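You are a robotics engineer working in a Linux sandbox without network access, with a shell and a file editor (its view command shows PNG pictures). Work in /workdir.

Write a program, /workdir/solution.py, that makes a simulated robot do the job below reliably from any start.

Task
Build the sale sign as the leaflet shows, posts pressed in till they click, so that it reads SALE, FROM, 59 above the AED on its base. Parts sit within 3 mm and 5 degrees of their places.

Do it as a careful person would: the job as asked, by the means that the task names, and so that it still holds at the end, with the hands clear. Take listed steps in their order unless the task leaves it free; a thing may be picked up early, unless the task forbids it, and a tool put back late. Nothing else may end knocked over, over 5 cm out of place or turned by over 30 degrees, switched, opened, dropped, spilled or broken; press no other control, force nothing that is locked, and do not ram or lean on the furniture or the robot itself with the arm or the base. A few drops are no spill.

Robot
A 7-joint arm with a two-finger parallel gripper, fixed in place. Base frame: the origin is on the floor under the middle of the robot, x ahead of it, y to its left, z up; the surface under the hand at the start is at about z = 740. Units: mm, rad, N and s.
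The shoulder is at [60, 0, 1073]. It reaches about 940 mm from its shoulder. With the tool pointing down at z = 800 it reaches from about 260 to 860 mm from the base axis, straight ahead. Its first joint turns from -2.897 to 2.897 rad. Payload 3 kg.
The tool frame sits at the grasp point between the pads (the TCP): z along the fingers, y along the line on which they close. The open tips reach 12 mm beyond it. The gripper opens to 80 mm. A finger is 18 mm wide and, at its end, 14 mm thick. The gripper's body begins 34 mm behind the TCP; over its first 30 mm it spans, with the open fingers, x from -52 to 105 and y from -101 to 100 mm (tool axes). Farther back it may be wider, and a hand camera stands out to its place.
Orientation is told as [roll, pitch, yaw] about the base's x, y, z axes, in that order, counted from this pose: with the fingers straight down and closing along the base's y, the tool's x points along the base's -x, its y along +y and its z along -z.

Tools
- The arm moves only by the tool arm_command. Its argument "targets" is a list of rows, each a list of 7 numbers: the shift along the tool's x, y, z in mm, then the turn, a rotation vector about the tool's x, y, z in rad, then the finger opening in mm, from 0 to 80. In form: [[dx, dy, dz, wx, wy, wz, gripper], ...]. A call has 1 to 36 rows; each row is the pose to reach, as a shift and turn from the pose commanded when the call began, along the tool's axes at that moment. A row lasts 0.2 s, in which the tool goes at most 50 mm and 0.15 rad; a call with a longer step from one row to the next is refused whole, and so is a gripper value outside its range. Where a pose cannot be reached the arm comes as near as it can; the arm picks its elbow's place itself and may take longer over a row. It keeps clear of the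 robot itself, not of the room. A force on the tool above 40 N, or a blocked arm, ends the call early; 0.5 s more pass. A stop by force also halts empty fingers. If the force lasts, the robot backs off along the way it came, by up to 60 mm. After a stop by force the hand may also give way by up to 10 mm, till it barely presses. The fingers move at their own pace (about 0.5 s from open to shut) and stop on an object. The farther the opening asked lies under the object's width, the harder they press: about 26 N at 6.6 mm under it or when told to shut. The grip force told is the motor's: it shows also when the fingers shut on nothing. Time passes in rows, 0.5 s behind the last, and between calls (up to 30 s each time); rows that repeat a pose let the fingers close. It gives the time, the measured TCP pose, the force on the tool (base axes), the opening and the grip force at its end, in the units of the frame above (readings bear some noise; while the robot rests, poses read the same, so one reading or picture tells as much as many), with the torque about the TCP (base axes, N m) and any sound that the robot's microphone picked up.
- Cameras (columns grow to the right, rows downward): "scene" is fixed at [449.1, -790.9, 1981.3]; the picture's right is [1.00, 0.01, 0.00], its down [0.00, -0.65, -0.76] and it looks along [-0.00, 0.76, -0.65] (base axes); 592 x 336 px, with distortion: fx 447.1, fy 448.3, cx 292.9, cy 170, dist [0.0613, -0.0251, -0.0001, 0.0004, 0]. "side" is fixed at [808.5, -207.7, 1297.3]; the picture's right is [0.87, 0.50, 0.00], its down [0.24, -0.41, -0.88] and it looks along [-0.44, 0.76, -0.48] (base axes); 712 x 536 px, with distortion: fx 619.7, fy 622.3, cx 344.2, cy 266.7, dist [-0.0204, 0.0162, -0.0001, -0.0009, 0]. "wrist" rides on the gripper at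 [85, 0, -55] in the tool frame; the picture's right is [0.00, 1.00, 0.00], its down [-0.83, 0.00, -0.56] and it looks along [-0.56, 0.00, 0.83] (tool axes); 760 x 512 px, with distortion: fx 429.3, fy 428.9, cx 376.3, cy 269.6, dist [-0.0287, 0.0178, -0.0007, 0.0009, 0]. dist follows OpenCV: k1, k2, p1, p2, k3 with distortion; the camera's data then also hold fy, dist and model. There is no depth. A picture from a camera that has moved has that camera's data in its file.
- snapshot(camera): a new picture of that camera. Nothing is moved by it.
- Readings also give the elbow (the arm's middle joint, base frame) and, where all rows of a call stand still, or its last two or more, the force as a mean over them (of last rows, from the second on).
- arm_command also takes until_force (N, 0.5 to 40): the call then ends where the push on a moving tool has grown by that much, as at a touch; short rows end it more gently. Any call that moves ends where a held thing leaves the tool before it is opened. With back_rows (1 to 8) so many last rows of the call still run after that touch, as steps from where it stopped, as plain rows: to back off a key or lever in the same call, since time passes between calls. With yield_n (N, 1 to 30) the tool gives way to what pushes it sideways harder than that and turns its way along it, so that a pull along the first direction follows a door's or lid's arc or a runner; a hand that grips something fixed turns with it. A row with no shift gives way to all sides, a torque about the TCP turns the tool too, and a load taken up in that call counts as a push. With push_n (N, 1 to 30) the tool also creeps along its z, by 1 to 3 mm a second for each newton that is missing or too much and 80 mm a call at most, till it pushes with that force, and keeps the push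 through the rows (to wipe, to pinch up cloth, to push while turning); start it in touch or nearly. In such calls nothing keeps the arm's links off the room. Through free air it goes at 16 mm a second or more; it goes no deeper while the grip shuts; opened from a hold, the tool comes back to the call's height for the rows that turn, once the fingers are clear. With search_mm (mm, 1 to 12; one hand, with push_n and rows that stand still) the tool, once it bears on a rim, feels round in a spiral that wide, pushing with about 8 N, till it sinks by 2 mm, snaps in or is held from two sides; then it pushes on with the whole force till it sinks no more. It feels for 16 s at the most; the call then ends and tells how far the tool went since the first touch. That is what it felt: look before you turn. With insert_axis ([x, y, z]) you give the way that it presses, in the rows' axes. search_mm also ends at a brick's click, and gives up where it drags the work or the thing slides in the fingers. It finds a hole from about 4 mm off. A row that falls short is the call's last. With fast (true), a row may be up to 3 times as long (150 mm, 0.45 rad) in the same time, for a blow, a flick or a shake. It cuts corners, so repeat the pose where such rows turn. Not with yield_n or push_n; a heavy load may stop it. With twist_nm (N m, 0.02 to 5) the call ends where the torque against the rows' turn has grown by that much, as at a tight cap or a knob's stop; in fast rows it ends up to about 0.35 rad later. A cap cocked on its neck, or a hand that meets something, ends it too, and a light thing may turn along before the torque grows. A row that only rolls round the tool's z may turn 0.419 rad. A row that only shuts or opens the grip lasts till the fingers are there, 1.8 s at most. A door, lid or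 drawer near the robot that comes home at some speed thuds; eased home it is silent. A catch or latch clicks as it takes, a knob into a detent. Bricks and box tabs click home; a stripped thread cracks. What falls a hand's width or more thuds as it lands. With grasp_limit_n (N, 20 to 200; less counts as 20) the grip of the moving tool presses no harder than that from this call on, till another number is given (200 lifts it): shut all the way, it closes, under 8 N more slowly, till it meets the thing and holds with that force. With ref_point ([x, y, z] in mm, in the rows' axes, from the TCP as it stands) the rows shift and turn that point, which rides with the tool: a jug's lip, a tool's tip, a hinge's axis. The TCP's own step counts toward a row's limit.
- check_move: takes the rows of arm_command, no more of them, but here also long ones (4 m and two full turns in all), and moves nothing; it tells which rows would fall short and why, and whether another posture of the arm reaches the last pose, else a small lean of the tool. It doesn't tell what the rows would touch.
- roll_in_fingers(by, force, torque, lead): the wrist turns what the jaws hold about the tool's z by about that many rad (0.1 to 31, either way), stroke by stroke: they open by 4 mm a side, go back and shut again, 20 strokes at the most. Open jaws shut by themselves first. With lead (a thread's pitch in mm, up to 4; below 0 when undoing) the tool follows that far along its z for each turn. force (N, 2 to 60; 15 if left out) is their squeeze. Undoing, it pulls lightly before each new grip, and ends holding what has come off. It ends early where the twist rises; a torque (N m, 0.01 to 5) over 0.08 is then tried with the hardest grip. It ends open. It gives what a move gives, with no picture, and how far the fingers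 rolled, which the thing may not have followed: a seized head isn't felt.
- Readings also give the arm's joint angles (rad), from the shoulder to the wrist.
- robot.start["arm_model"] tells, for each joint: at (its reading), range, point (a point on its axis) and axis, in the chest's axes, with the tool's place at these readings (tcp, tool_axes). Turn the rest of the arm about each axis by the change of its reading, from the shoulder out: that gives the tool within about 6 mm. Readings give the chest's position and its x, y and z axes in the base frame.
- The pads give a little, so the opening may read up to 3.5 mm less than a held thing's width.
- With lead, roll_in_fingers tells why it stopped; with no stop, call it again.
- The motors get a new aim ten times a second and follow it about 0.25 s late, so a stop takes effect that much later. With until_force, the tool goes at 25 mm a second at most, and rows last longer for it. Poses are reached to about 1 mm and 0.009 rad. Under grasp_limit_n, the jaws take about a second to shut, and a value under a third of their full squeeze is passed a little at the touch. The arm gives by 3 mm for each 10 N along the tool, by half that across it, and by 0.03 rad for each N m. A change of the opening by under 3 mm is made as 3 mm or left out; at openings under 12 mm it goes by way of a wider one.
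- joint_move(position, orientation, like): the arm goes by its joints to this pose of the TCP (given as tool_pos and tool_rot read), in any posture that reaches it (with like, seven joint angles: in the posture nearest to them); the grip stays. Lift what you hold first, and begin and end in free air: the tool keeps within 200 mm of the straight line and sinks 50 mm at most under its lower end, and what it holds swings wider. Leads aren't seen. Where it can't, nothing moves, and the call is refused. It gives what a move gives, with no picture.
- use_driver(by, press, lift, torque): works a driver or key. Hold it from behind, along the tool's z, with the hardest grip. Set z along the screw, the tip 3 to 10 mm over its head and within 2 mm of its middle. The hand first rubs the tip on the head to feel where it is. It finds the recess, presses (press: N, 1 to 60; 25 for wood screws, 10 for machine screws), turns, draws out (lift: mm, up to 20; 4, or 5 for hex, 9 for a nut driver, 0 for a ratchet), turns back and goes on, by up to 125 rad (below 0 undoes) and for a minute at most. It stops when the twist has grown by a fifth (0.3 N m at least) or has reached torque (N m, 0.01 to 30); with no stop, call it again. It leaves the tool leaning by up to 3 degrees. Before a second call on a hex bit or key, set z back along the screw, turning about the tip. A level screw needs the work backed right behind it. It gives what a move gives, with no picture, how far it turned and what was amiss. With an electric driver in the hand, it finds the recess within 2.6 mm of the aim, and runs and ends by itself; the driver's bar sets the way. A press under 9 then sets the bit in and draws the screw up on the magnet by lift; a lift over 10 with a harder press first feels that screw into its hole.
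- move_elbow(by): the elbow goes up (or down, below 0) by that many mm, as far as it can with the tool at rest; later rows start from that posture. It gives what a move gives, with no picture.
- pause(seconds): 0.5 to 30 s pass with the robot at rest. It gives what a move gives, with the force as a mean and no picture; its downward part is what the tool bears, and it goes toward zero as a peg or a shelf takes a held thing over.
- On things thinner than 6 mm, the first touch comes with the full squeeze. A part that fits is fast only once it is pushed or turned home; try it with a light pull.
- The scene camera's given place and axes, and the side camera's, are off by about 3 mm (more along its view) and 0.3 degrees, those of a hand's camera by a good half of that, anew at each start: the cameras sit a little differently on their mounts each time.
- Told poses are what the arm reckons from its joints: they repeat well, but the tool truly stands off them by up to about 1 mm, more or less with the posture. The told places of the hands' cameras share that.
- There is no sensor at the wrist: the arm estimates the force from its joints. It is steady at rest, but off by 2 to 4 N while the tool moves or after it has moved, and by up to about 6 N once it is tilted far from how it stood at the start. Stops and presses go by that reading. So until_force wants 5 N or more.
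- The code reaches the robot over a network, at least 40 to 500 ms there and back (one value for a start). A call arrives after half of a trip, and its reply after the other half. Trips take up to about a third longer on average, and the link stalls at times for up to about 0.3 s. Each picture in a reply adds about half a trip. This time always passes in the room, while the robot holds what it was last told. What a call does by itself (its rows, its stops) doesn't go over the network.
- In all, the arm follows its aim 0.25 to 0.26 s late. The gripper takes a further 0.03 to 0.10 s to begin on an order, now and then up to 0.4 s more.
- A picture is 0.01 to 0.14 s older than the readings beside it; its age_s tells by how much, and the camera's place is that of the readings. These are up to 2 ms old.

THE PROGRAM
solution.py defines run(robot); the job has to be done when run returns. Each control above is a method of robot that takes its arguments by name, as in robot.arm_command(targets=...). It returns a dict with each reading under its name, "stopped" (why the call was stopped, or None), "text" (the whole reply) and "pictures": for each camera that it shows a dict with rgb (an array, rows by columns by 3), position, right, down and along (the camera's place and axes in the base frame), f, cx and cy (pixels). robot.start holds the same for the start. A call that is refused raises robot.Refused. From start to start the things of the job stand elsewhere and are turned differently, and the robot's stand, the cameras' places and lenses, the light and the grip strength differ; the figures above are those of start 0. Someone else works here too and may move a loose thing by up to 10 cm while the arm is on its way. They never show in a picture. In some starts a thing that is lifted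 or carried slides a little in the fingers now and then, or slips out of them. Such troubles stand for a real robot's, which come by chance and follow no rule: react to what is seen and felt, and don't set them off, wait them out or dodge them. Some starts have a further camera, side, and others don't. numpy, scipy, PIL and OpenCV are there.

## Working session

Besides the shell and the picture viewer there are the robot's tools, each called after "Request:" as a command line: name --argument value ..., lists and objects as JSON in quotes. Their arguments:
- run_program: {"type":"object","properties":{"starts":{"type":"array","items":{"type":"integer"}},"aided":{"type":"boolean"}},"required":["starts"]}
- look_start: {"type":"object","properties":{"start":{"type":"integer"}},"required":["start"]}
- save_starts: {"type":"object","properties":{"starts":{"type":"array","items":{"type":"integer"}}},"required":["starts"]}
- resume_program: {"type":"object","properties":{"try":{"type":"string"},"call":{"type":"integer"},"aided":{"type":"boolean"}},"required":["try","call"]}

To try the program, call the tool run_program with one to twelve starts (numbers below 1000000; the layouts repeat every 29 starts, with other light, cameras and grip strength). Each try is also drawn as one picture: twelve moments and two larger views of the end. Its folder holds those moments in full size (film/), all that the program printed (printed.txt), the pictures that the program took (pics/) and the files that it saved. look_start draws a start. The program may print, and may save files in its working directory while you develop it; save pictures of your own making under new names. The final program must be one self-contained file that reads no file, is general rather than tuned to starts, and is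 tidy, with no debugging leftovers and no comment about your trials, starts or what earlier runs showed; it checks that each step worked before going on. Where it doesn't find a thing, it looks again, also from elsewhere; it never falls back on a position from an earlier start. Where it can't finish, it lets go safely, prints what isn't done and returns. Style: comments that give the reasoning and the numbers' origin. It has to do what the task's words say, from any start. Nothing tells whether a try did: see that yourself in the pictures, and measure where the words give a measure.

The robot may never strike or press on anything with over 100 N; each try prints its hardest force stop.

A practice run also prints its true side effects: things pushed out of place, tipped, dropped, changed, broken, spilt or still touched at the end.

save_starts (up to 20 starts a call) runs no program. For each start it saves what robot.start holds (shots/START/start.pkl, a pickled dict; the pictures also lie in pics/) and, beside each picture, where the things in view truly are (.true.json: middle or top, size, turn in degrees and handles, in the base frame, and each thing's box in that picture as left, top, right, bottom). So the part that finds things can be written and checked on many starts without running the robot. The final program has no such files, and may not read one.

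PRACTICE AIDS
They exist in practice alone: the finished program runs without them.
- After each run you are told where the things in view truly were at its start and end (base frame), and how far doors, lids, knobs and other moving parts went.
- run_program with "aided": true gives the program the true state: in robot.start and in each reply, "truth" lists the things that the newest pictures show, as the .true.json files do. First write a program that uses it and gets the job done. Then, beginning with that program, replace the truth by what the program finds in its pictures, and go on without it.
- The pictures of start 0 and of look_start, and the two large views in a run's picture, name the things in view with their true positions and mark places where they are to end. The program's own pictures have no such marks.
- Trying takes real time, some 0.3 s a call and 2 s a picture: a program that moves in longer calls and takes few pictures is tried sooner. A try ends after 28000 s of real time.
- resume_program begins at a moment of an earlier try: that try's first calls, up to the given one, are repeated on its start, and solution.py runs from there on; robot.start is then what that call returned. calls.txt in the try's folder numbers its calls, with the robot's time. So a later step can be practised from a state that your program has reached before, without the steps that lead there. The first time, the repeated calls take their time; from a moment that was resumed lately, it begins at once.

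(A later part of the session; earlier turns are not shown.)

```bash
cd /workdir && cat src/30_vision.py src/35_lost.py
```

```text
# ----------------------------------------------------------------------------
# Seeing
# ----------------------------------------------------------------------------

# The wrist camera as told: it aims at the point 70 mm beyond the TCP.
CAMERA_SLANT = np.arctan2(85, 125)
CAMERA = twist([85, 0, -54.6, 0, -CAMERA_SLANT, 0]) @ at(yaw=np.pi / 2)


def finger_boxes(opening):
    """The fingers in the tool frame: pads, and the wider knuckles behind them."""
    return np.array([box(half, (side * (opening / 2 + inner), side * (opening / 2 + outer)), z)
                     for side in (-1, 1) for half, inner, outer, z in ((9, 0, 15, (-9, 12)), (12, 5, 27, (-36, -9)))])


def hidden(points, eye, boxes, grow):
    """Which points have one of the boxes between them and the eye."""
    way = eye - points
    way = np.where(abs(way) < 1e-9, 1e-9, way)[:, None]
    t0, t1 = (boxes[:, 0] - grow - points[:, None]) / way, (boxes[:, 1] + grow - points[:, None]) / way
    enter, leave = np.minimum(t0, t1).max(-1), np.maximum(t0, t1).min(-1)
    return ((enter < leave) & (leave > 0.002) & (enter < 1)).any(1)


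class View:
    """One picture of the wrist camera. `mount` leads from its told pose to its true one."""

    def __init__(self, picture, opening, mount):
        self.lens, self.opening, self.mount = picture, opening, mount
        self.told = pose(picture["position"], np.array([picture["right"], picture["down"], picture["along"]]).T)
        self.hand = self.told @ inv(CAMERA)
        self.image = cv2.GaussianBlur(picture["rgb"].astype(np.float32), (0, 0), 0.7)
        self.size = np.array(self.image.shape[1::-1])

    def place(self, thing, T=None):
        """The thing's pose in the camera's frame."""
        return inv((CAMERA if thing.held else self.told) @ self.mount) @ (thing.T if T is None else T)

    def pixels(self, points):
        """Camera frame to pixels, by OpenCV's lens model."""
        lens = self.lens
        k1, k2, p1, p2, k3 = lens["dist"]
        depth = np.maximum(points[..., 2], 1)
        x, y = np.clip(points[..., 0] / depth, -1.5, 1.5), np.clip(points[..., 1] / depth, -1.5, 1.5)
        r = x * x + y * y
        gain = 1 + r * (k1 + r * (k2 + r * k3))
        return np.stack([lens["cx"] + lens["f"] * (x * gain + 2 * p1 * x * y + p2 * (r + 2 * x * x)),
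                         lens["cy"] + lens["fy"] * (y * gain + p1 * (r + 2 * y * y) + 2 * p2 * x * y)], -1)

    def project(self, points):
        return self.pixels(carry(inv(self.told @ self.mount), points))

    def rays(self, pixels):
        """The camera's place and the directions of these pixels, in the base frame."""
        lens, camera = self.lens, self.told @ self.mount
        matrix = np.array([[lens["f"], 0, lens["cx"]], [0, lens["fy"], lens["cy"]], [0, 0, 1]])
        flat = cv2.undistortPoints(np.array(pixels, float)[:, None], matrix, np.array(lens["dist"], float))[:, 0]
        way = np.c_[flat, np.ones(len(flat))] @ camera[:3, :3].T
        return camera[:3, 3], way / norm(way, axis=1, keepdims=True)

    def read(self, image, pixels):
        """The image at an array of pixels (rows x columns x 2)."""
        return np.concatenate([cv2.remap(image, part, None, cv2.INTER_LINEAR, borderMode=cv2.BORDER_REPLICATE)
                               for part in np.array_split(pixels.astype(np.float32), len(pixels) // 30000 + 1)])

    def shows(self, points, things):
        """Which points (camera frame) lie in the picture, with no finger and no thing before them."""
        pixels = self.pixels(points)
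        seen = ((pixels > 5) & (pixels < self.size - 6)).all(1)
        blocks = [(CAMERA @ self.mount, finger_boxes(self.opening), 1.5)]
        blocks += [(inv(self.place(thing)), thing.shape.boxes, -0.05) for thing in things]
        for T, boxes, grow in blocks:
            seen[seen] = ~hidden(carry(T, points[seen]), T[:3, 3], boxes, grow)
        return seen

    @functools.lru_cache(maxsize=18)
    def slopes(self, blur):
        """Products of the slopes along x and y (xx, xy, yy), summed over the colours."""
        dx, dy = (cv2.Sobel(self.image, -1, *d, scale=1 / 8) for d in ((1, 0), (0, 1)))
        products = np.dstack([(dx * dx).sum(-1), (dx * dy).sum(-1), (dy * dy).sum(-1)])
        return np.pad(cv2.GaussianBlur(products, (0, 0), blur)[1:-1, 1:-1], ((1, 1), (1, 1), (0, 0)))

    def edginess(self, pixels, way, blur):
        """From 0 to 1: how clearly an edge runs this way through each pixel."""
        wx, wy = way[..., 0], way[..., 1]
        xx, xy, yy = self.read(self.slopes(blur), pixels).transpose(2, 0, 1)
        slope = np.sqrt(np.maximum((xx - yy) * (wy * wy - wx * wx) - 4 * xy * wx * wy, 0))     # across, less along
        return slope / (slope + 6)

    def colours(self):
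        """Masks (0 or 1) by colour, and how warm each pixel is. All is taken relative to the table, so light and cast drop out."""
        pixels = grid(np.arange(0, self.size[0], 6), np.arange(0, self.size[1] * 0.72, 6))
        eye, way = self.rays(pixels)
        radius = norm((eye + way * (TABLE - eye[2]) / np.minimum(way[:, 2:], -0.01))[:, :2], axis=1)
        logs = np.log(cv2.GaussianBlur(self.image, (0, 0), 0.8) + 4)
        column, row = pixels[(radius > 350) & (radius < 1100)].astype(int).T
        sample = logs[row, column] if len(row) > 200 else logs[::6, ::6].reshape(-1, 3)
        logs -= np.median(sample[sample.sum(1) >= np.median(sample.sum(1))], 0)
        light, warm, yellow = logs.mean(-1), logs[..., 0] - logs[..., 1], logs[..., 1] - logs[..., 2]
        # Typical (light, warm, yellow): black plastic (-0.9, -0.04, -0.14), wood (-0.85, 0.2, 0.3),
        # red print (-1.5, 1.0, 0), metal (-0.45, 0.04, 0.08), shadows down to (-0.4, 0, 0).
        masks = {"black": (light < -0.5) & (warm + yellow < 0.0),
                 "wood": (warm + yellow > 0.27) & (yellow > 0.12),
                 "red": (warm > 0.45) & (yellow < 0.15),
                 "warmth": warm}
        return {name: mask.astype(np.float32) for name, mask in masks.items()}


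def colour_share(views, thing, points, colour, things):
    """The share of the visible ones among these points of a thing that have the colour, and their count."""
    values = [np.zeros(0)]
    for view in views:
        p = carry(view.place(thing), points)
        p = p[view.shows(p, things)]
        if len(p):
            values.append(view.read(view.colours[colour], view.pixels(p)[None])[0])
    values = np.concatenate(values)
    return values.sum() / max(len(values), 1), len(values)


def print_of(views, card, things):
    """How warm the card's front is every 2 mm; NaN where no view shows it at a fair angle."""
    width, _, height = card.shape.size
    points = grid(np.arange(7 - width / 2, width / 2 - 6, 2), [-1.6], np.arange(4, height - 3, 2))
    total, count = np.zeros((2, len(points)))
    for view in views:
        T = view.place(card)
        p = carry(T, points)
        seen = view.shows(p, things) & (unit(p) @ T[:3, 1] > 0.3)
        total += seen * view.read(view.colours["warmth"], view.pixels(p)[None])[0]
        count += seen
    return np.where(count > 0, total / np.maximum(count, 1), np.nan)


def print_match(views, card, things):
    """How well the card's front, at its supposed pose, agrees with its known print: 1 is perfect, 0 not at all."""
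    seen = print_of(views, card, things)
    both = np.isfinite(seen + card.print)
    if both.sum() < 150 or seen[both].std() < 0.06:      # a plain back varies less than that, a print by 0.3
        return 0.0
    return float(np.corrcoef(seen[both], card.print[both])[0, 1])


def outline(view, thing, things):
    """The thing's edge points that the view shows: their numbers, pixels and directions in the picture."""
    T, shape = view.place(thing), thing.shape
    index = np.nonzero(view.shows(carry(T, shape.edge), things))[0]
    pixels = view.pixels(carry(T, shape.edge[index]))
    way = view.pixels(carry(T, shape.edge[index] + shape.along[index])) - pixels
    return index, pixels, way / (norm(way, axis=1, keepdims=True) + 1e-9)


def nearest_edges(view, pixels, way, reach):
    """Looks across each predicted edge point for the true edge: where it is, the normal, and a weight."""
    normal = way[:, ::-1] * (-1, 1)
    steps = np.arange(-reach - 1, reach + 1.01, 0.5)
    across = pixels[:, None] + normal[:, None] * steps[:, None]
    profile = sum(view.read(view.image, across + k * way[:, None]) for k in (-1.5, -0.5, 0.5, 1.5)) / 4
    slope = norm(profile[:, 2:] - profile[:, :-2], axis=-1)
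    steps, middle = steps[2:-2], slope[:, 1:-1]
    merit = ((middle >= slope[:, :-2]) & (middle > slope[:, 2:])) * np.sqrt(middle) * np.exp(-(steps / reach) ** 2)
    best, rows = merit.argmax(1), np.arange(len(pixels))
    before, peak, after = (slope[rows, best + k] for k in range(3))
    offset = steps[best] + np.clip(0.25 * (before - after) / np.minimum(before - 2 * peak + after, -1e-6), -0.5, 0.5)
    weight = np.clip((peak - 2.5) / 12, 0, 1) * (merit.max(1) > 0)      # grain alone gives slopes up to 2.5
    return pixels + normal * offset[:, None], normal, weight


def votes(along):
    """Weights that give the edges of each direction an equal say: long ones alone do not show a shift along them."""
    weight = along @ (1 / np.maximum(along.sum(0), 12))
    return weight / weight.sum()


def changed(thing, T, change):
    """A standing thing moves about its own origin, a held one about the point between the pads."""
    return change @ T if thing.held else T @ change


def fit_edges(views, group, spread, things, reaches=(4, 3, 2, 2), mount_spread=(0,) * 6):
    """Moves the first of a group (the rest stand in it) till all their edges lie on the picture's.

    The spreads say how far each of the six freedoms may be expected to be off; with a spread for
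    the camera's mount, that is fitted too. Gives the share of the visible edge points that then
    meet an edge, and how many are visible.
    """
    thing = group[0]
    start, mount = thing.T, views[0].mount
    spread = np.r_[spread, mount_spread]
    free = np.nonzero(spread)[0]

    def settle(x):
        change = np.zeros(12)
        change[free] = x * spread[free]
        thing.T = changed(thing, start, twist(change[:6]))
        for view in views:
            view.mount = mount @ twist(change[6:])

    def misses(x, matches):
        settle(x)
        return np.concatenate([((view.pixels(carry(view.place(member), points)) - found) * normal).sum(1)
                               for view, member, points, found, normal, _ in matches])

    x = np.zeros(len(free))
    for reach in reaches:
        settle(x)
        outlines = [(view, member, *outline(view, member, things)) for view in views for member in group]
        matches = [(view, member, member.shape.edge[index], *nearest_edges(view, pixels, way, reach))
                   for view, member, index, pixels, way in outlines if len(index)]
        if not matches:
            return 0.0, 0
        strength = np.concatenate([match[-1] for match in matches])
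        miss = misses(x, matches)
        J = np.stack([(misses(x + step * 1e-3, matches) - miss) * 1e3 for step in np.eye(len(x))], 1)
        step = np.zeros(len(x))
        for _ in range(8):          # least squares that lets go of far-off points
            weight = strength / (1 + ((miss + J @ step) / (0.25 * reach)) ** 2)
            step = np.linalg.solve(J.T @ (J * weight[:, None]) + np.eye(len(x)), -J.T @ (weight * miss) - x)
        x += step
    met = np.minimum(strength * 4, 1) * (abs(misses(x, matches)) < 1)
    return float(met @ votes(np.vstack([member.shape.along[index] for _, member, index, _, _ in outlines]))), len(met)


def search_edges(views, thing, changes, things, cost=0.0, blur=1.0):
    """Tries the thing at each of these changes of its pose and leaves it where its edges show best."""
    poses = changed(thing, thing.T, twist(changes) if np.ndim(changes) == 2 else changes)
    total, count = np.zeros(len(poses)), 0
    for view in views:
        index, _, way = outline(view, thing, things)
        keep = slice(None, None, len(index) // 400 + 1)
        index, way = index[keep], way[keep]
        if len(index):
            weight = votes(thing.shape.along[index]) * len(index)
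            for i in range(0, len(poses), 500):       # in batches, to spare memory
                pixels = view.pixels(carry(view.place(thing, poses[i:i + 500]), thing.shape.edge[index]))
                total[i:i + 500] += view.edginess(pixels, way, blur) @ weight
            count += len(index)
    thing.T = poses[np.argmax(total / max(count, 1) - cost)]


def flat_changes(reach, step, turn, turn_step):
    """Shifts and turns on the table, up to this reach and turn."""
    shifts, turns = np.arange(-reach, reach + 1e-6, step), np.arange(-turn, turn + 1e-6, turn_step)
    return grid(shifts, shifts, [0], [0], [0], turns)


MAP_CELL = 4.0
MAP_X, MAP_Y = np.arange(-250, 1100, MAP_CELL), np.arange(-750, 1100, MAP_CELL)


def colour_map(views, colour, height, things):
    """A plan of the table at this height: +1 where the views show the colour, -1 where not, 0 unseen."""
    points = grid(MAP_X, MAP_Y, [TABLE + height])
    total, count = np.zeros(len(points)), np.zeros(len(points))
    for view in views:
        p = carry(inv(view.told @ view.mount), points)
        seen = view.shows(p, things)
        pixels = view.pixels(p).reshape(len(MAP_X), len(MAP_Y), 2)
        total += seen * (2 * view.read(view.colours[colour], pixels).ravel() - 1)
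        count += seen
    return (total / np.maximum(count, 1)).reshape(len(MAP_X), len(MAP_Y)).astype(np.float32)


def find_patches(plan, half_x, half_y, allowed, count=3):
    """The poses at which a rectangle is best filled with the plan's colour and ringed by others."""
    radius = int((np.hypot(half_x, half_y) + 24) / MAP_CELL)
    cells = grid(*[np.arange(-radius, radius + 1) * MAP_CELL] * 2, [0])
    best, best_yaw = np.full(plan.shape, -1.0), np.zeros(plan.shape)
    for yaw in np.arange(0, np.pi, np.pi / 60):
        beyond = (abs(carry(at(yaw=-yaw), cells)[:, :2]) - (half_x, half_y)).max(1).reshape(2 * radius + 1, -1)
        inside, ring = beyond < 0, (beyond > 3) & (beyond < 20)
        score = cv2.filter2D(plan, -1, (inside / inside.sum() - ring / ring.sum()) / 2, borderType=cv2.BORDER_CONSTANT)
        best_yaw[score > best] = yaw
        best = np.maximum(best, score)
    x, y = np.meshgrid(MAP_X, MAP_Y, indexing="ij")
    best[~allowed(x, y)] = -1
    found = []
    while len(found) < count and best.max() > 0.4:
        cell = np.unravel_index(best.argmax(), best.shape)
        found.append((float(best[cell]), at(x[cell], y[cell], TABLE, best_yaw[cell])))
        best[np.hypot(x - x[cell], y - y[cell]) < 60] = -1
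    return found


def find_leaflet(views):
    """The leaflet, as an obstacle: its print is matched between views, and a leaning board laid through it."""
    sift = cv2.SIFT_create(1500)
    marks = []
    for view in views:
        keys, traits = sift.detectAndCompute(cv2.cvtColor(view.lens["rgb"], cv2.COLOR_RGB2GRAY), None)
        if len(keys) > 1:
            marks.append((*view.rays([key.pt for key in keys]), traits))
    points = [np.zeros((0, 3))]
    for (eye_a, ways_a, traits_a), (eye_b, ways_b, traits_b) in itertools.combinations(marks, 2):
        pairs = [(m.queryIdx, m.trainIdx) for m, second in cv2.BFMatcher().knnMatch(traits_a, traits_b, 2)
                 if m.distance < 0.85 * second.distance]
        if pairs and norm(eye_a - eye_b) > 60:
            a, b = ways_a[[i for i, _ in pairs]], ways_b[[j for _, j in pairs]]
            normal = np.cross(a, b)
            size = norm(normal, axis=1) + 1e-9
            depth = (np.cross(eye_b - eye_a, b) * normal).sum(1) / size ** 2
            meet = abs(normal @ (eye_b - eye_a)) / size < 4         # the two rays pass within 4 mm
            points.append((eye_a + a * depth[:, None])[meet & (depth > 200)])
    points = np.vstack(points)
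    points = points[(points[:, 2] > TABLE + 15) & (points[:, 2] < TABLE + 275)]
    best = (0, None, None, None)
    for yaw in np.arange(-np.pi, np.pi, 0.02):
        p = carry(at(z=-TABLE, yaw=-yaw), points)
        foot = p[:, 1] - p[:, 2] * np.tan(LEAFLET_LEAN)      # where the board's lower edge would be
        votes = abs(foot[:, None] - foot[::4]) < 8
        if votes.size and votes.sum(0).max() > best[0]:
            on_board = votes[:, votes.sum(0).argmax()]
            best = (on_board.sum(), yaw, np.median(foot[on_board]), p[on_board])
    count, yaw, foot, p = best
    if count < 30 or np.ptp(p[:, 2]) < 120:
        return None
    p = p[abs(p[:, 0] - np.median(p[:, 0])) < LEAFLET_SIZE[0] * 0.8]
    left, right = np.percentile(p[:, 0], (2, 98))
    # It is somewhere between the two places at which it would still cover all that was matched.
    span = (min(left, right - LEAFLET_SIZE[0] + 20), max(right, left + LEAFLET_SIZE[0] - 20))
    return Thing("leaflet", Shape([box(span, (-4, 60), (0, LEAFLET_SIZE[1] + 5))], step=50),
                 at(z=TABLE, yaw=yaw) @ twist([0, foot, 0, -LEAFLET_LEAN, 0, 0]))


# ----------------------------------------------------------------------------
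# Finding a part that has fallen and may lie any way
# ----------------------------------------------------------------------------

def known_edges(view, things):
    """A mask of the pixels that lie on the edges of these things."""
    mask = np.zeros(view.image.shape[:2], np.float32)
    for thing in things:
        _, pixels, way = outline(view, thing, things)
        cv2.polylines(mask, np.stack([pixels - 3 * way, pixels + 3 * way], 1).round().astype(np.int32), False, 1, 4)
    return mask


def strange_strokes(view, things):
    """Straight edges in the picture that no known thing accounts for: their two ends in pixels."""
    image = view.image
    channels = (255 * np.sqrt(image.mean(-1) / 255), 128 + 2 * (image[..., 0] - image[..., 2]))   # light, and hue
    found = [cv2.createLineSegmentDetector().detect(np.clip(c, 0, 255).astype(np.uint8))[0] for c in channels]
    ends = np.vstack([np.zeros((0, 1, 4))] + [f for f in found if f is not None]).reshape(-1, 2, 2)
    ends = ends[norm(ends[:, 1] - ends[:, 0], axis=1) > 18]
    if not len(ends):
        return ends
    points = np.linspace(ends[:, 0], ends[:, 1], 9, axis=1)
    eye, way = view.rays(points[:, 4])
    foot = eye + way * (TABLE - eye[2]) / np.minimum(way[:, 2:], -0.01)
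    open_table = view.shows(carry(inv(view.told @ view.mount), foot), [t for t in things if t.name == "leaflet"])
    ends = ends[open_table & (view.read(known_edges(view, things), points).mean(1) < 0.7)]
    return ends[np.argsort(-norm(ends[:, 1] - ends[:, 0], axis=1))[:40]]


def strange_lines(views, things):
    """Those edges in space, the clearest first: both ends slide along their rays till the other views agree."""
    heights = np.r_[np.arange(0, 60, 2.0), np.arange(60, 270, 4.0)]
    heights = TABLE + grid(heights, heights)
    lines = []
    for view in views:
        for stroke in strange_strokes(view, things):
            eye, way = view.rays(stroke)
            ends = eye + way * ((heights - eye[2]) / np.minimum(way[:, 2], -0.01))[..., None]
            length = norm(ends[:, 1] - ends[:, 0], axis=1)
            fits = (length < LONG + 15) & on_table_top(*ends.mean(1)[:, :2].T)
            if not fits.any():
                continue
            ends, length, agree = ends[fits], length[fits], []
            for other in views:
                if other is not view:
                    pixels = other.project(np.linspace(ends[:, 0], ends[:, 1], 8, axis=1).reshape(-1, 3)).reshape(-1, 8, 2)
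                    agree.append(other.edginess(pixels, unit(pixels[:, -1:] - pixels[:, :1]), 0.8).mean(1))
            score = np.sort(agree, axis=0)[-3:].mean(0) - 0.0003 * (ends[..., 2].mean(1) - TABLE)
            best = score.argmax()
            lines.append((score[best] * np.sqrt(length[best]), ends[best]))
    return [ends for _, ends in sorted(lines, key=lambda line: -line[0])]


def poses_along(line, shape):
    """All poses in which one of the shape's long edges runs along this line, and it stays above the table."""
    way, length, poses = unit(line[1] - line[0]), norm(line[1] - line[0]), []
    level = unit(np.cross(UP + (0.01, 0, 0), way))
    frame = pose(line.mean(0), np.array([way, level, np.cross(way, level)]).T)
    for k in np.nonzero(shape.size > max(length - 12, 30))[0]:
        axes = np.roll(np.eye(3), -k, axis=0)
        half, spare = axes @ shape.size / 2, max(shape.size[k] - length, 0) / 2 + 3
        stick = half[1:].min() > 2         # a stick comes to rest on a face; a card may lean any way
        rolls = np.arange(0, 2 * np.pi, np.pi / 2 / (1 if stick else int(half[1:].max() / 2)))
        moves = frame @ twist(grid(np.arange(-spare, spare, 2.5), [0], [0], rolls, [0], [0]))
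        for side in (1, -1) if stick else (1,):
            poses.append(moves @ at(0, half[1], side * half[2]) @ pose(axes=axes) @ at(*-shape.middle))
    poses = np.concatenate(poses or [np.zeros((0, 4, 4))])
    return poses[carry(poses, grid(*shape.hull[0].T))[..., 2].min(1) > TABLE - 6]


def rough_match(views, shape, poses):
    """How well the shape's main body shows at each pose, with no regard to what may stand before it."""
    body = Shape(shape.hull[:1], step=shape.size.max() / 10)
    weight, scores = np.sqrt(votes(body.along)), []
    for view in views:
        T = inv(view.told @ view.mount) @ poses
        points = carry(T, body.edge)
        pixels = view.pixels(points)
        way = unit(view.pixels(carry(T, body.edge + body.along)) - pixels)
        one, other = ((points * (carry(T, face) - T[:, None, :3, 3])).sum(-1) < 0 for face in body.faces)
        scores.append((view.edginess(pixels, way, 1.2) * (one | other)) @ weight / ((one | other) @ weight + 1e-9))
    return np.sort(scores, axis=0)[-3:].mean(0)


def half_turns(shape):
    """The four poses that leave the shape's main body where it is."""
    turns = twist(np.c_[np.zeros((4, 3)), np.pi * np.eye(4)[:, 1:]])
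    return at(*shape.middle) @ turns @ at(*-shape.middle)


def hone(views, part, things):
    """From a rough pose to a close one: across as a whole, then each end by itself, then lengthwise."""
    shape = part.shape
    k = shape.size.argmax()
    axes, half = np.roll(np.eye(3), -k, axis=0), shape.size[k] / 2
    middle = at(*shape.middle) @ inv(pose(axes=axes))      # a frame with its x along the part
    for reach, blur in ((14, 1.2), (5, 0.8)):
        steps = np.linspace(-reach, reach, 21)
        swings = grid([0], [0], [0], [0], steps / half / 2, steps / half / 2)
        for changes, end in ((grid([0], steps, steps, [0], [0], [0]), 0), (swings, half), (swings, -half),
                             (grid(np.arange(-2 * reach, 2 * reach + 0.1, 0.5), [0], [0], [0], [0], [0]), 0)):
            pivot = middle @ at(end)
            search_edges(views, part, pivot @ twist(changes) @ inv(pivot), things, blur=blur)
    turn = np.roll((0.02 if shape.size.min() > 4 else 0.05, 0.02, 0.02), k)
    return fit_edges(views, [part], (2, 2, 2, *turn), things, (3, 2, 2))


def sunk(poses, shape, things):
    """How deep the shape would be in other things, at each pose."""
    return -distance(carry(np.array(poses), shape.skin[::len(shape.skin) // 100 + 1]), things + [TABLE_TOP], 30, exact=True).min(1)


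def find_fallen(views, part, others, guesses=()):
    """Sets the part to the pose that the views bear out best, and gives the share of its edges met there."""
    shape, rough = part.shape, []
    for line in strange_lines(views, others)[:24]:
        poses = poses_along(line, shape)
        if len(poses):
            score = rough_match(views, shape, poses)
            best = np.argsort(-score)[:150]
            score = score[best] - 0.03 * np.maximum(sunk(poses[best], shape, others) - 3, 0)
            rough.append((score.max(), poses[best[score.argmax()]]))
    starts = list(guesses)
    for _, T in sorted(rough, key=lambda r: -r[0]):
        if len(starts) < 5 and all(norm(carry(T, shape.middle) - carry(other, shape.middle)) > 8 for other in starts):
            starts.append(T)
    # A post's ends differ, and so do its sides, but a rough match does not tell.
    turns = [at(yaw=yaw) @ turn for yaw in (0, np.pi / 2) for turn in half_turns(shape)[:2]] if shape in POSTS else [np.eye(4)]
    found, known = [(0.0, None)], [known_edges(view, others) for view in views]
    for T, turn in itertools.product(starts, turns):
        part.local = T @ turn
        share, count = hone(views, part, others + [part])
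        # Among many edges, some will fit anything: those that other things account for count for less.
        pixels = [outline(view, part, others + [part])[1] for view in views]
        shared = sum(view.read(mask, p[None]).sum() for view, mask, p in zip(views, known, pixels) if len(p)) / max(count, 1)
        depth = sunk([part.T], shape, others)[0]        # it has to rest on something, neither in it nor above it
        found.append((share * min(count / 150, 1) * (1 - 0.6 * shared) - 0.05 * max(depth - 2, -8 - depth, 0), part.T))
        log("  cand", share, count, shared, depth, found[-1][0], carry(part.T, shape.middle), part.T[2, :3])  #DBG
    share, part.local = max(found, key=lambda f: f[0])
    return share
```

```bash
cd /workdir && cat src/40_scene.py
```

```text
# ----------------------------------------------------------------------------
# What is where
# ----------------------------------------------------------------------------

ON_TABLE = (5, 5, 0, 0, 0, 0.05)        # spreads for a thing that stands flat


def on_table_top(x, y):
    """Farther in is the robot's own stand; farther out, nothing could be fetched."""
    return (np.hypot(x, y) > 300) & (np.hypot(x, y) < 1080)


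class Scene:
    """The things of the job, as last seen."""

    def __init__(self):
        self.base = Thing("base", BASE, None)
        self.holder = Thing("post holder", HOLDER, None)
        self.rack = Thing("card rack", RACK, None)
        self.bar = Thing("top bar", BAR, None)
        self.posts = [Thing(name, shape, at(x, 0, HOLDER_TOP), self.holder) for name, shape, x in (
            ("first long post", LONG_POST, 0), ("short post", SHORT_POST, -HOLDER_X), ("second long post", LONG_POST, HOLDER_X))]
        self.numbers = [Thing("number card", NUMBER, at(x, SLOTS[2], RACK_FLOOR), self.rack) for x in (-85, 0, 85)]
        self.strips = [Thing(name, shape, at(10, y, RACK_FLOOR), self.rack)
                       for name, shape, y in (("FROM", FROM, SLOTS[0]), ("SALE", SALE, SLOTS[1]))]
        self.parts = self.posts + self.numbers + self.strips
        self.leaflet = None
        self.table = None       # a polygon that surely lies on the table top

    def things(self, but=()):
        """All that has been found."""
        every = [self.base, self.holder, self.rack, self.bar, self.leaflet] + self.parts
        return [t for t in every if t and t not in but and (t.on or t).local is not None]

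    def fixtures(self):
        """Those that stand on the table by themselves."""
        return [t for t in (self.base, self.holder, self.rack, self.bar) if t.local is not None and not (t.on or t.held)]

    def contents(self, thing):
        return [t for t in self.things() if t.on is thing]

    @contextlib.contextmanager
    def supposing(self):
        """Things may be moved about in thought; afterwards all are back."""
        kept = [(thing, thing.on, thing.local, thing.held) for thing in self.things()]
        try:
            yield
        finally:
            for thing, *state in kept:
                thing.on, thing.local, thing.held = state

    def refine(self, views, thing, reach, step):
        """Fits a thing that stands on the table; gives the share of its edges that were met."""
        things, turn_step = self.things(), step / thing.shape.high[0]
        changes = flat_changes(reach, step, (reach // step + 1) // 2 * turn_step, turn_step)
        search_edges(views, thing, changes, things, cost=0.002 * norm(changes[:, :2], axis=1), blur=0.6 + 0.3 * step)
        # What is pressed into the base shows its place too; in holder and rack the parts have play.
        group = [thing] + [t for t in self.posts if t.on is thing is self.base]
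        share, count = fit_edges(views, group, ON_TABLE, things)
        return share if count > 30 else 0.0

    def review(self, views, but):
        """What falls may knock other things a little aside."""
        for thing in self.fixtures():
            before = thing.T
            if thing is not but and self.refine(views, thing, 12, 2) < 0.45:
                thing.T = before

    def refine_part(self, views, part):
        """Fits a part that is about to be taken; gives the share of its edges that were met."""
        things = self.things()
        if part.on is self.holder:
            spread = (0.5, 0.5, 0.5, 0.01, 0.01, 0.02)
        elif part.on is self.rack:      # a card may lean, and stand anywhere along its slot
            lean = np.arange(-0.15, 0.151, 0.5 / part.shape.high[2])
            search_edges(views, part, grid([0], (-1, -0.5, 0, 0.5, 1), [0], lean, [0], [0]), things)
            fit_edges(views, [part], (0, 0.7, 0, 0.02, 0, 0.01), things)
            along = grid(np.arange(-6, 6.1, 0.25), [0], [0], [0], [0], [0])
            search_edges(views, part, along, things, cost=0.01 * abs(along[:, 0]))
            spread = (1, 0.7, 0.3, 0.02, 0, 0.01)
        else:       # one picture does not tell heights well, so only where it lies on the table is fitted
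            frame = part.lying()[0]
            changes = flat_changes(3, 0.5, 0.02, 0.005)
            search_edges(views, part, frame @ twist(changes) @ inv(frame), things, cost=0.01 * norm(changes, axis=1))
            upright = abs(frame[:3, 2]).round()
            spread = np.r_[1 - upright, 0.01 * upright]
        return fit_edges(views, [part], spread, things, (4, 3, 2))[0]

    def refine_held(self, view, part):
        """Fits the part in the hand. Between the pads it can only have sunk or swung, so that is searched for."""
        start, spread, found = part.T, (0.7, 0.7, 0.5, 0.012, 0.006, 0.01), []
        fit_edges([view], [part], spread, [part], (6, 4, 3, 2))
        part.T = twist(untwist(part.T @ inv(start)) * (0, 1, 0, 1, 0, 1)) @ start
        square, lever = part.T, norm(part.corners(), axis=1).max()
        sinks, swings = grid(np.arange(-3, 28, 0.4), np.arange(-0.3, 0.3, 0.5 / lever)).T
        changes = np.c_[np.outer(sinks, unit(-view.hand[2, :3] * (1, 0, 1))), np.outer(swings, (0, 1, 0))]
        for slipped in (False, True):
            part.T = square
            if slipped:
                search_edges([view], part, changes, [part], cost=0.003 * np.hypot(sinks, swings * lever))
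            share, _ = fit_edges([view], [part], spread, [part], (3, 2, 2))
            found.append((share - 0.1 * slipped, share, part.T))
        log("held", [f[1] for f in found], untwist(found[1][2] @ inv(start))[[0, 2, 4]] * (1, 1, 1e3))  #DBG
        _, share, part.T = max(found, key=lambda f: f[0])
        return share

    def seated(self, view, part):
        """Whether a part is seen at its place in the sign; a card by its print, if that faces the camera.

        A slanted view tells heights to about 3 mm, but a part that is caught on its way down is off by much more.
        """
        things, place = self.things(), part.T
        with self.supposing():
            if part.shape in CARDS and carry(inv(place), view.told[:3, 3])[1] < -100:
                matches = []
                for height in range(-4, 17, 2):
                    part.T = raised(place, height)
                    matches.append((print_match([view], part, things), height))
                log("seated", part.name, max(matches))  #DBG
                return max(matches)[0] > 0.6 and max(matches)[1] < 5
            middle = at(*part.shape.middle)
            changes = grid([0], [0], np.arange(-2, 14.1, 0.5), [0], np.arange(-7, 7.1, 0.5) / part.shape.size.max(), [0])
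            search_edges([view], part, middle @ twist(changes) @ inv(middle), things,
                         cost=0.01 * (abs(changes[:, 2]) + 100 * abs(changes[:, 4])))
            share, _ = fit_edges([view], [part], (0.7, 0.2, 1, 0.003, 0.005, 0.003), things)
            log("seated", part.name, share, part.off(place))  #DBG
            return share > 0.3 and part.off(place) < 5.5

    def lay_flat(self, views, part):
        """A part that seems to lie flat on the table does so exactly."""
        frame, half = part.lying()
        T = part.T @ frame
        flat = at(*T[:2, 3], TABLE + half[2], yaw_of(T)) @ inv(frame)
        if part.off(flat) < 3.5:
            part.T = flat
            self.refine_part(views, part)

    def orient(self, views, card):
        """Tells the card's front and top from its print. Where none shows, the side that was seen is its back."""
        things, matches = self.things(), []
        poses = card.T @ half_turns(card.shape)
        for card.T in poses:
            matches.append(print_match(views, card, things))
        card.read = max(matches) > 0.5
        log("orient", matches)  #DBG
        if card.read:
            card.T = poses[np.argmax(matches)]
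        else:
            eye = np.mean([view.told[:3, 3] for view in views], 0)
            card.T = max(poses, key=lambda T: np.sign(carry(inv(T), eye)[1]) + T[2, 2] / 2)

    def seat(self, part):
        """Notes if a loose part stands upright in the holder or the rack."""
        carrier = self.holder if part.shape in POSTS else self.rack
        T = part.T
        local = inv(carrier.T) @ T
        if part.shape in POSTS:
            inside = min(norm(local[:3, 3] - (x, 0, HOLDER_TOP)) for x in (-HOLDER_X, 0, HOLDER_X)) < 4
        else:
            inside = abs(local[0, 3]) < RACK.high[0] and min(norm(local[1:3, 3] - (y, RACK_FLOOR)) for y in SLOTS) < 4
        if inside and local[2, 2] > 0.98 and part is not self.bar:
            part.on, part.local = carrier, local

    def locate(self, views, thing, allowed=on_table_top):
        """Looks for a thing by its colour and size, then by its edges. Tells whether it is found."""
        before, contents = thing.local, [t for t in self.parts if t.on is thing]
        plan = colour_map(views, "black" if thing in (self.base, self.bar) else "wood", 11, self.things(but=[thing] + contents))
        best = (0.0, before)
        for score, T in find_patches(plan, *thing.shape.high[:2], allowed):
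            if before is not None:      # it may have been moved, but will not have been turned round
                turns = [np.pi * (abs(yaw_of(inv(before) @ T)) > np.pi / 2)]
            else:
                turns = (0, np.pi) if contents else (0,)
            ways = []
            for turn in turns:
                thing.T = T @ at(yaw=turn)
                share = self.refine(views, thing, 16, 2)
                with self.supposing():
                    standing = [fit_edges(views, [t], (2, 2, 0, 0, 0, 0), self.things())[0] for t in contents[:5]]
                ways.append((share + np.mean(standing or [0]), share, thing.T))
            _, share, T = max(ways, key=lambda way: way[0])
            best = max(best, (score * share, T), key=lambda b: b[0])
        thing.local = best[1] if best[0] > 0.3 else before
        log("locate", thing.name, best[0])  #DBG
        return best[0] > 0.3

    def face_base(self, views):
        """Turns the base's frame so that the red label with the AED is on its -y side. Tells whether that was seen."""
        label = grid(np.linspace(-70, 40, 23), [-20.2], [19, 23, 27])
        seen = []
        for _ in range(2):
            seen.append(colour_share(views, self.base, label, "red", self.things()))
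            self.base.T = self.base.T @ at(yaw=np.pi)
        log("label", seen)  #DBG
        if seen[1][0] > seen[0][0]:
            self.base.T = self.base.T @ at(yaw=np.pi)
        return max(seen)[0] > 0.3 and min(seen)[0] < 0.15

    def read_numbers(self, views):
        """Names the cards by the two upper side strokes: 5 has the left one, 3 the right one, 9 both."""
        names = {(True, False): "5", (False, True): "3", (True, True): "9"}
        for card in self.numbers:
            fit_edges(views, [card], (3, 0.5, 0, 0.02, 0, 0), self.things())
            strokes = []
            for side in (-1, 1):
                rows = [colour_share(views, card, grid(side * np.linspace(6, 26, 21), [-1.6], [z]), "red", self.things())
                        for z in (60, 63, 66)]
                strokes.append(min(1 - red if count else 0 for red, count in rows))
            log("digit", strokes, card.local[:3, 3])  #DBG
            card.name = names.get(tuple(bool(stroke > 0.15) for stroke in strokes), "unread card")
        for card in self.strips:
            self.refine_part(views, card)
        for card in self.numbers + self.strips:
            card.print = print_of(views, card, self.things())
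        log("prints", [(np.isfinite(c.print).mean(), np.nanstd(c.print)) for c in self.numbers + self.strips])  #DBG
        return {"5", "9"} <= {card.name for card in self.numbers} and all(np.isfinite(c.print).mean() > 0.3 for c in self.strips)
```

```bash
cd /workdir && cat src/50_plan.py src/70_arm.py
```

```text
# ----------------------------------------------------------------------------
# Where the arm can go
# ----------------------------------------------------------------------------

# The hand in the tool frame, from its description and from pictures of it.
HAND = skin([box(21, 103, (-34, -66)), box(29, 103, (-66, -105)), box(38, 95, (-105, -150)),   # body
             box((-53, -28), 35, (-40, -80)),                           # the box on its back
             box((72, 110), 15, (-46, -84)), box((28, 85), 8, (-66, -100))], 8)     # camera and stalk
TABLE_TOP = Thing("table", Shape([box(1, 1, 1)]), at(z=TABLE))
TABLE_TOP.shape.hull = TABLE_TOP.shape.boxes = np.array([box(2000, 2000, (-300, 0))])


def distance(points, things, most=120.0, exact=False):
    """From each point to the nearest of the things, up to a limit; below 0 inside one. Unless exact, slots count as filled."""
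    flat = points.reshape(-1, 3)
    nearest = np.full(len(flat), float(most))
    for thing in things:
        p = carry(inv(thing.T), flat)
        hull = thing.shape.boxes if exact else thing.shape.hull
        near = np.nonzero(((p > hull[:, 0].min(0) - nearest.max()) & (p < hull[:, 1].max(0) + nearest.max())).all(1))[0]
        for low, high in hull:
            beyond = np.maximum(low - p[near], p[near] - high)
            nearest[near] = np.minimum(nearest[near], norm(np.maximum(beyond, 0), axis=1) + np.minimum(beyond.max(1), 0))
    return nearest.reshape(points.shape[:-1])


def room(poses, points, things):
    """For each pose, the least distance of points that ride with it from the things."""
    return distance(carry(np.array(poses), points), things, 30).min(1)


def hand_room(poses, opening, things):
    """Room left once the hand is given 4 mm and the fingers, which have to come close, 1 mm."""
    things = things + [TABLE_TOP]
    return np.minimum(room(poses, HAND, things) - 4, room(poses, skin(finger_boxes(opening), 6), things) - 1)


def line(A, B, step=20.0):
    """Poses from A to B, both included."""
    change = untwist(inv(A) @ B)
    count = int(max(norm(change[:3]), norm(change[3:]) * 150) / step) + 2
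    return [A @ twist(change * share) for share in np.linspace(0, 1, count)]


class Kinematics:
    """The arm as robot.start["arm_model"] describes it, for many postures at once."""

    def __init__(self, start):
        model = start["arm_model"]
        chest = pose(start["chest position"], np.array(start["chest axes"]).T)
        self.zero = np.array(model["at"])
        self.low, self.high = np.array(model["range"]).T + [[0.05], [-0.05]]
        self.low[3] = 0.72          # the elbow is straight at 0.47; stopping here costs 6 mm of reach
        self.point = carry(chest, model["point"])
        self.axis = np.array(model["axis"]) @ chest[:3, :3].T
        self.axis /= norm(self.axis, axis=1, keepdims=True)
        self.cross = np.cross(np.eye(3)[None], self.axis[:, None])
        self.tool = chest @ pose(model["tcp"], np.array(model["tool_axes"]).T)
        self.shoulder = self.point[1]
        # A table of the wrist's three joints, and how each entry turns the tool.
        self.bends = grid(*np.linspace(self.low, self.high, 16).T[4:])
        self.bent = self.forward(np.c_[np.tile(self.zero[:4], (len(self.bends), 1)), self.bends])[:, :3, :3].reshape(-1, 9)
        # Balls (link, middle, radius) round elbow, forearm and wrist. The forearm bulges to one side.
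        elbow, wrist, tcp = self.point[3], self.point[4], self.tool[:3, 3]
        hinge, forearm, side, back = self.axis[3], self.axis[4], self.axis[5], -self.tool[:3, 2]
        head = tcp + back * ((wrist - tcp) @ back)
        balls = ([(3, elbow + hinge * s, 62) for s in (-55, 0, 55)]
                 + [(4, wrist - forearm * s, 60) for s in (220, 270, 320)]
                 + [(4, wrist - forearm * s + side * out, r) for s, out, r in ((180, 45, 50), (140, 70, 40), (100, 80, 38), (55, 85, 42))]
                 + [(4, wrist + side * s, 52) for s in (-20, 15, 50, 85)]
                 + [(5, (wrist + head) / 2, 52)] + [(5, head + back * s, 50) for s in (-25, 10, 45)]
                 + [(6, tcp + back * s, 48) for s in (125, 150)])
        self.ball_link, self.ball_middle, self.ball_radius = (np.array(column) for column in zip(*balls))

    def links(self, q):
        """How each link has moved since the start: (postures, 7, 4, 4)."""
        turn = (np.atleast_2d(q) - self.zero)[..., None, None]
        R = np.eye(3) + np.sin(turn) * self.cross + (1 - np.cos(turn)) * (self.cross @ self.cross)
        T = np.zeros(R.shape[:2] + (4, 4))
        T[..., :3, :3], T[..., 3, 3] = R, 1
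        T[..., :3, 3] = self.point - (R @ self.point[..., None])[..., 0]
        for j in range(1, 7):
            T[:, j] = T[:, j - 1] @ T[:, j]
        return T

    def forward(self, q):
        return self.links(q)[:, 6] @ self.tool

    def balls(self, q):
        L = self.links(q)[:, self.ball_link]
        return (L[..., :3, :3] @ self.ball_middle[..., None])[..., 0] + L[..., :3, 3]

    def room(self, q, things):
        """Room left once the arm is given 10 mm."""
        return (distance(self.balls(q), things + [TABLE_TOP]) - self.ball_radius).min(1) - 10

    def solve(self, goal, seeds):
        """The least change of each seed that reaches the goal, and which of them do."""
        q = np.clip(np.atleast_2d(seeds), self.low, self.high)
        for _ in range(25):
            L = self.links(q)
            T = L[:, 6] @ self.tool
            turn = Rotation.from_matrix(goal[:3, :3] @ T[:, :3, :3].transpose(0, 2, 1)).as_rotvec()
            miss = np.c_[(goal[:3, 3] - T[:, :3, 3]) / 300, turn]       # 300 mm weigh as 1 rad
            good = norm(miss, axis=1) < 1e-3
            if good.all():
                break
            axis = (L[..., :3, :3] @ self.axis[..., None])[..., 0]
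            point = (L[..., :3, :3] @ self.point[..., None])[..., 0] + L[..., :3, 3]
            J = np.concatenate([np.cross(axis, T[:, None, :3, 3] - point) / 300, axis], 2)
            for _ in range(2):      # the second time without the joints that push on their limits
                step = (J @ np.linalg.solve(J.transpose(0, 2, 1) @ J + 3e-4 * np.eye(6), miss[..., None]))[..., 0]
                J = J * ~(((q <= self.low) & (step < 0)) | ((q >= self.high) & (step > 0)))[..., None]
            q = np.clip(q + step * np.minimum(1, 0.4 / (abs(step).max(1, keepdims=True) + 1e-9)), self.low, self.high)
        return q, good

    def within_reach(self, T):
        """A quick test: shoulder to wrist is 713 mm at most, and the wrist lies 207 behind and 88 beside the TCP."""
        p = carry(inv(T), self.shoulder)
        return np.hypot(np.hypot(p[0], p[1]) - 88, p[2] + 207) < 713

    def seeds(self, T):
        """Postures with the elbow above, swung more or less to either side, and the wrist bent to suit."""
        x, y, z = carry(T, [0, 0, -207]) - self.shoulder
        stretch = np.clip(np.hypot(x, y) / 800, 0.4, 1)
        q = np.array([[np.arctan2(y, x) - swing * 0.6, 2 * stretch - 1.1 - (z + 50) / 600, swing, 3.9 - 2.9 * stretch, 0, 0, 0]
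                      for swing in (0, -0.4, 0.4, -0.8, 0.8, -1.3, 1.3)])
        wanted = self.links(q)[:, 3, :3, :3].transpose(0, 2, 1) @ T[:3, :3]
        q[:, 4:] = self.bends[(wanted.reshape(-1, 9) @ self.bent.T).argmax(1)]
        return q

    def follow(self, poses, things, seeds=None):
        """The best postures along these poses, with their cost; None if out of reach or in collision."""
        if not all(self.within_reach(T) for T in poses):
            return None
        q = self.seeds(poses[0]) if seeds is None else np.atleast_2d(seeds)
        path = np.zeros((len(q), 0, 7))
        for T in poses:
            q, good = self.solve(T, q)
            q, path = q[good], np.concatenate([path, q[:, None]], 1)[good]
            if not len(q):
                return None
        free = self.room(path.reshape(-1, 7), things).reshape(len(q), -1).min(1)
        slack = np.minimum(path - self.low, self.high - path).min((1, 2))
        cost = abs(q[:, 2]) + 0.06 * np.maximum(30 - free, 0) + 6 * np.maximum(0.2 - slack, 0) + 1e3 * (free < 0)
        return (cost.min(), path[cost.argmin()]) if cost.min() < 1e3 else None

    def route(self, q_from, q_to, opening, things, load):
        """A free way between two postures: straight up, over by the joints, straight down.

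        Gives the postures of the joint moves; the first lies above q_from and the last above q_to.
        `load` are the points, in the tool frame, of what the hand holds.
        """
        def spare(q):
            poses = self.forward(q)
            free = np.minimum(hand_room(poses, opening, things), self.room(q, things))
            return free if load is None else np.minimum(free, room(poses, load, things + [TABLE_TOP]) - 4)

        def rungs(q):
            """Postures above this one. Far out, the arm gets higher if it draws in a little as it rises."""
            T, ladders = self.forward(q)[0], []
            inward = (self.shoulder - T[:3, 3]) * (1, 1, 0)
            for slant in (0, 0.12, 0.3):
                found = [q]
                for height in range(25, 330, 25):
                    above, good = self.solve(at(*height * (UP + slant * inward / norm(inward))) @ T, found[-1])
                    if not good[0]:
                        break
                    found.append(above[0])
                free = spare(np.array(found))
                blocked = np.cumsum(free < min(free[0], 3) - 2) > 0
                ladders.append([q for q, f, b in zip(found, free, blocked) if f > 10 and not b])
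                if len(ladders[-1]) > 6:
                    break
            return max(ladders, key=len)

        def free_between(a, b):
            q = np.linspace(a, b, int(abs(b - a) @ (40, 40, 25, 25, 15, 15, 8)) + 2)
            return all(spare(q[k::4]).min() > 10 for k in (2, 0, 1, 3) if k < len(q))

        ups, downs = rungs(np.array(q_from)), rungs(np.array(q_to))
        for i, j in sorted(itertools.product(range(0, len(ups)), range(0, len(downs))), key=sum):
            if (i % 2 == 0 or i == len(ups) - 1) and (j % 2 == 0 or j == len(downs) - 1) and free_between(ups[i], downs[j]):
                return [ups[i], downs[j]]
        # Far out the arm cannot go high, so draw in towards the robot on the way.
        for up, down in zip(ups[-1:] + ups[:1], downs[-1:] + downs[:1]) if ups and downs else ():
            for lean, bend in ((-0.1, 1.5), (-0.3, 1.7), (-0.6, 2.0), (0.1, 1.9)):
                a, b = ([q[0] + 0.7 * q[2], lean, 0, bend, 0, np.pi - bend + lean, q[6]] for q in (up, down))
                for way in ([up, (np.array(a) + b) / 2, down], [up, a, down], [up, b, down], [up, a, b, down]):
                    way = np.array(way)
                    if all(free_between(p, q) for p, q in zip(way, way[1:])):
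                        return list(way)
        return None


# ----------------------------------------------------------------------------
# Moving
# ----------------------------------------------------------------------------

class Trouble(Exception):
    """Something did not go as planned; the step may be tried again."""


class GiveUp(Exception):
    """The job cannot be finished."""


class Arm:
    """The robot's controls, in terms of tool poses."""

    def __init__(self, robot):
        self.robot, self.grip, self.clicks = robot, 80.0, 0
        self.note(robot.start)
        self.aim = self.T

    def note(self, reply):
        self.T = pose(reply["tool_pos"], Rotation.from_euler("xyz", reply["tool_rot"]).as_matrix() @ FINGERS_DOWN)
        self.q, self.opening = np.array(reply["joint angles"]), reply["opening"]
        self.force, self.stopped = np.array(reply["contact_force"]), reply["stopped"]
        heard = [line for line in reply["text"].splitlines() if line.startswith("heard")]
        self.clicks += any("snap" in line or "click" in line for line in heard)
        if self.stopped:        # the robot then takes the pose that it has as the commanded one
            self.aim = self.T
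        odd(reply)  #DBG

    def move(self, goal, step=30.0, **options):
        """Straight to a pose. Tells whether the move ran to its end."""
        while True:
            change = untwist(inv(self.aim) @ goal)
            count = int(max(norm(change[:3]) / step, norm(change[3:]) / 0.1)) + 1
            rows = [[*(change * (i + 1) / count).tolist(), self.grip] for i in range(min(count, 36))]
            self.aim = self.aim @ twist(rows[-1][:6])
            self.note(self.robot.arm_command(targets=rows, **options))
            if self.stopped or count <= 36:
                return not self.stopped

    def lower(self, depth, force, step=3.0):
        """Down (or up) till a touch with this force. Tells whether there was one."""
        return not self.move(raised(self.aim, -depth), step, until_force=force)

    def jump(self, goal, posture):
        """To a pose by the joints."""
        turn = Rotation.from_matrix(goal[:3, :3] @ FINGERS_DOWN).as_euler("xyz")
        try:
            reply = self.robot.joint_move(position=goal[:3, 3].tolist(), orientation=turn.tolist(), like=posture.tolist())
        except self.robot.Refused as refusal:
            raise Trouble(f"a move was refused ({refusal})") from refusal
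        self.aim = goal
        self.note(reply)
        return not self.stopped

    def jaws(self, opening):
        if opening != self.grip:
            self.grip = float(opening)
            self.note(self.robot.arm_command(targets=[[0, 0, 0, 0, 0, 0, self.grip]]))

    def shut(self, gently):
        """Gently is the least that the gripper has, 20 N; the jaws then take a second longer."""
        self.grip = 0.0
        self.note(self.robot.arm_command(targets=[[0] * 7] * (8 if gently else 1), grasp_limit_n=20 if gently else 200))

    def rest(self, seconds=0.5):
        self.note(self.robot.pause(seconds=seconds))

    def picture(self):
        return self.robot.snapshot(camera="wrist")["pictures"]["wrist"]
```

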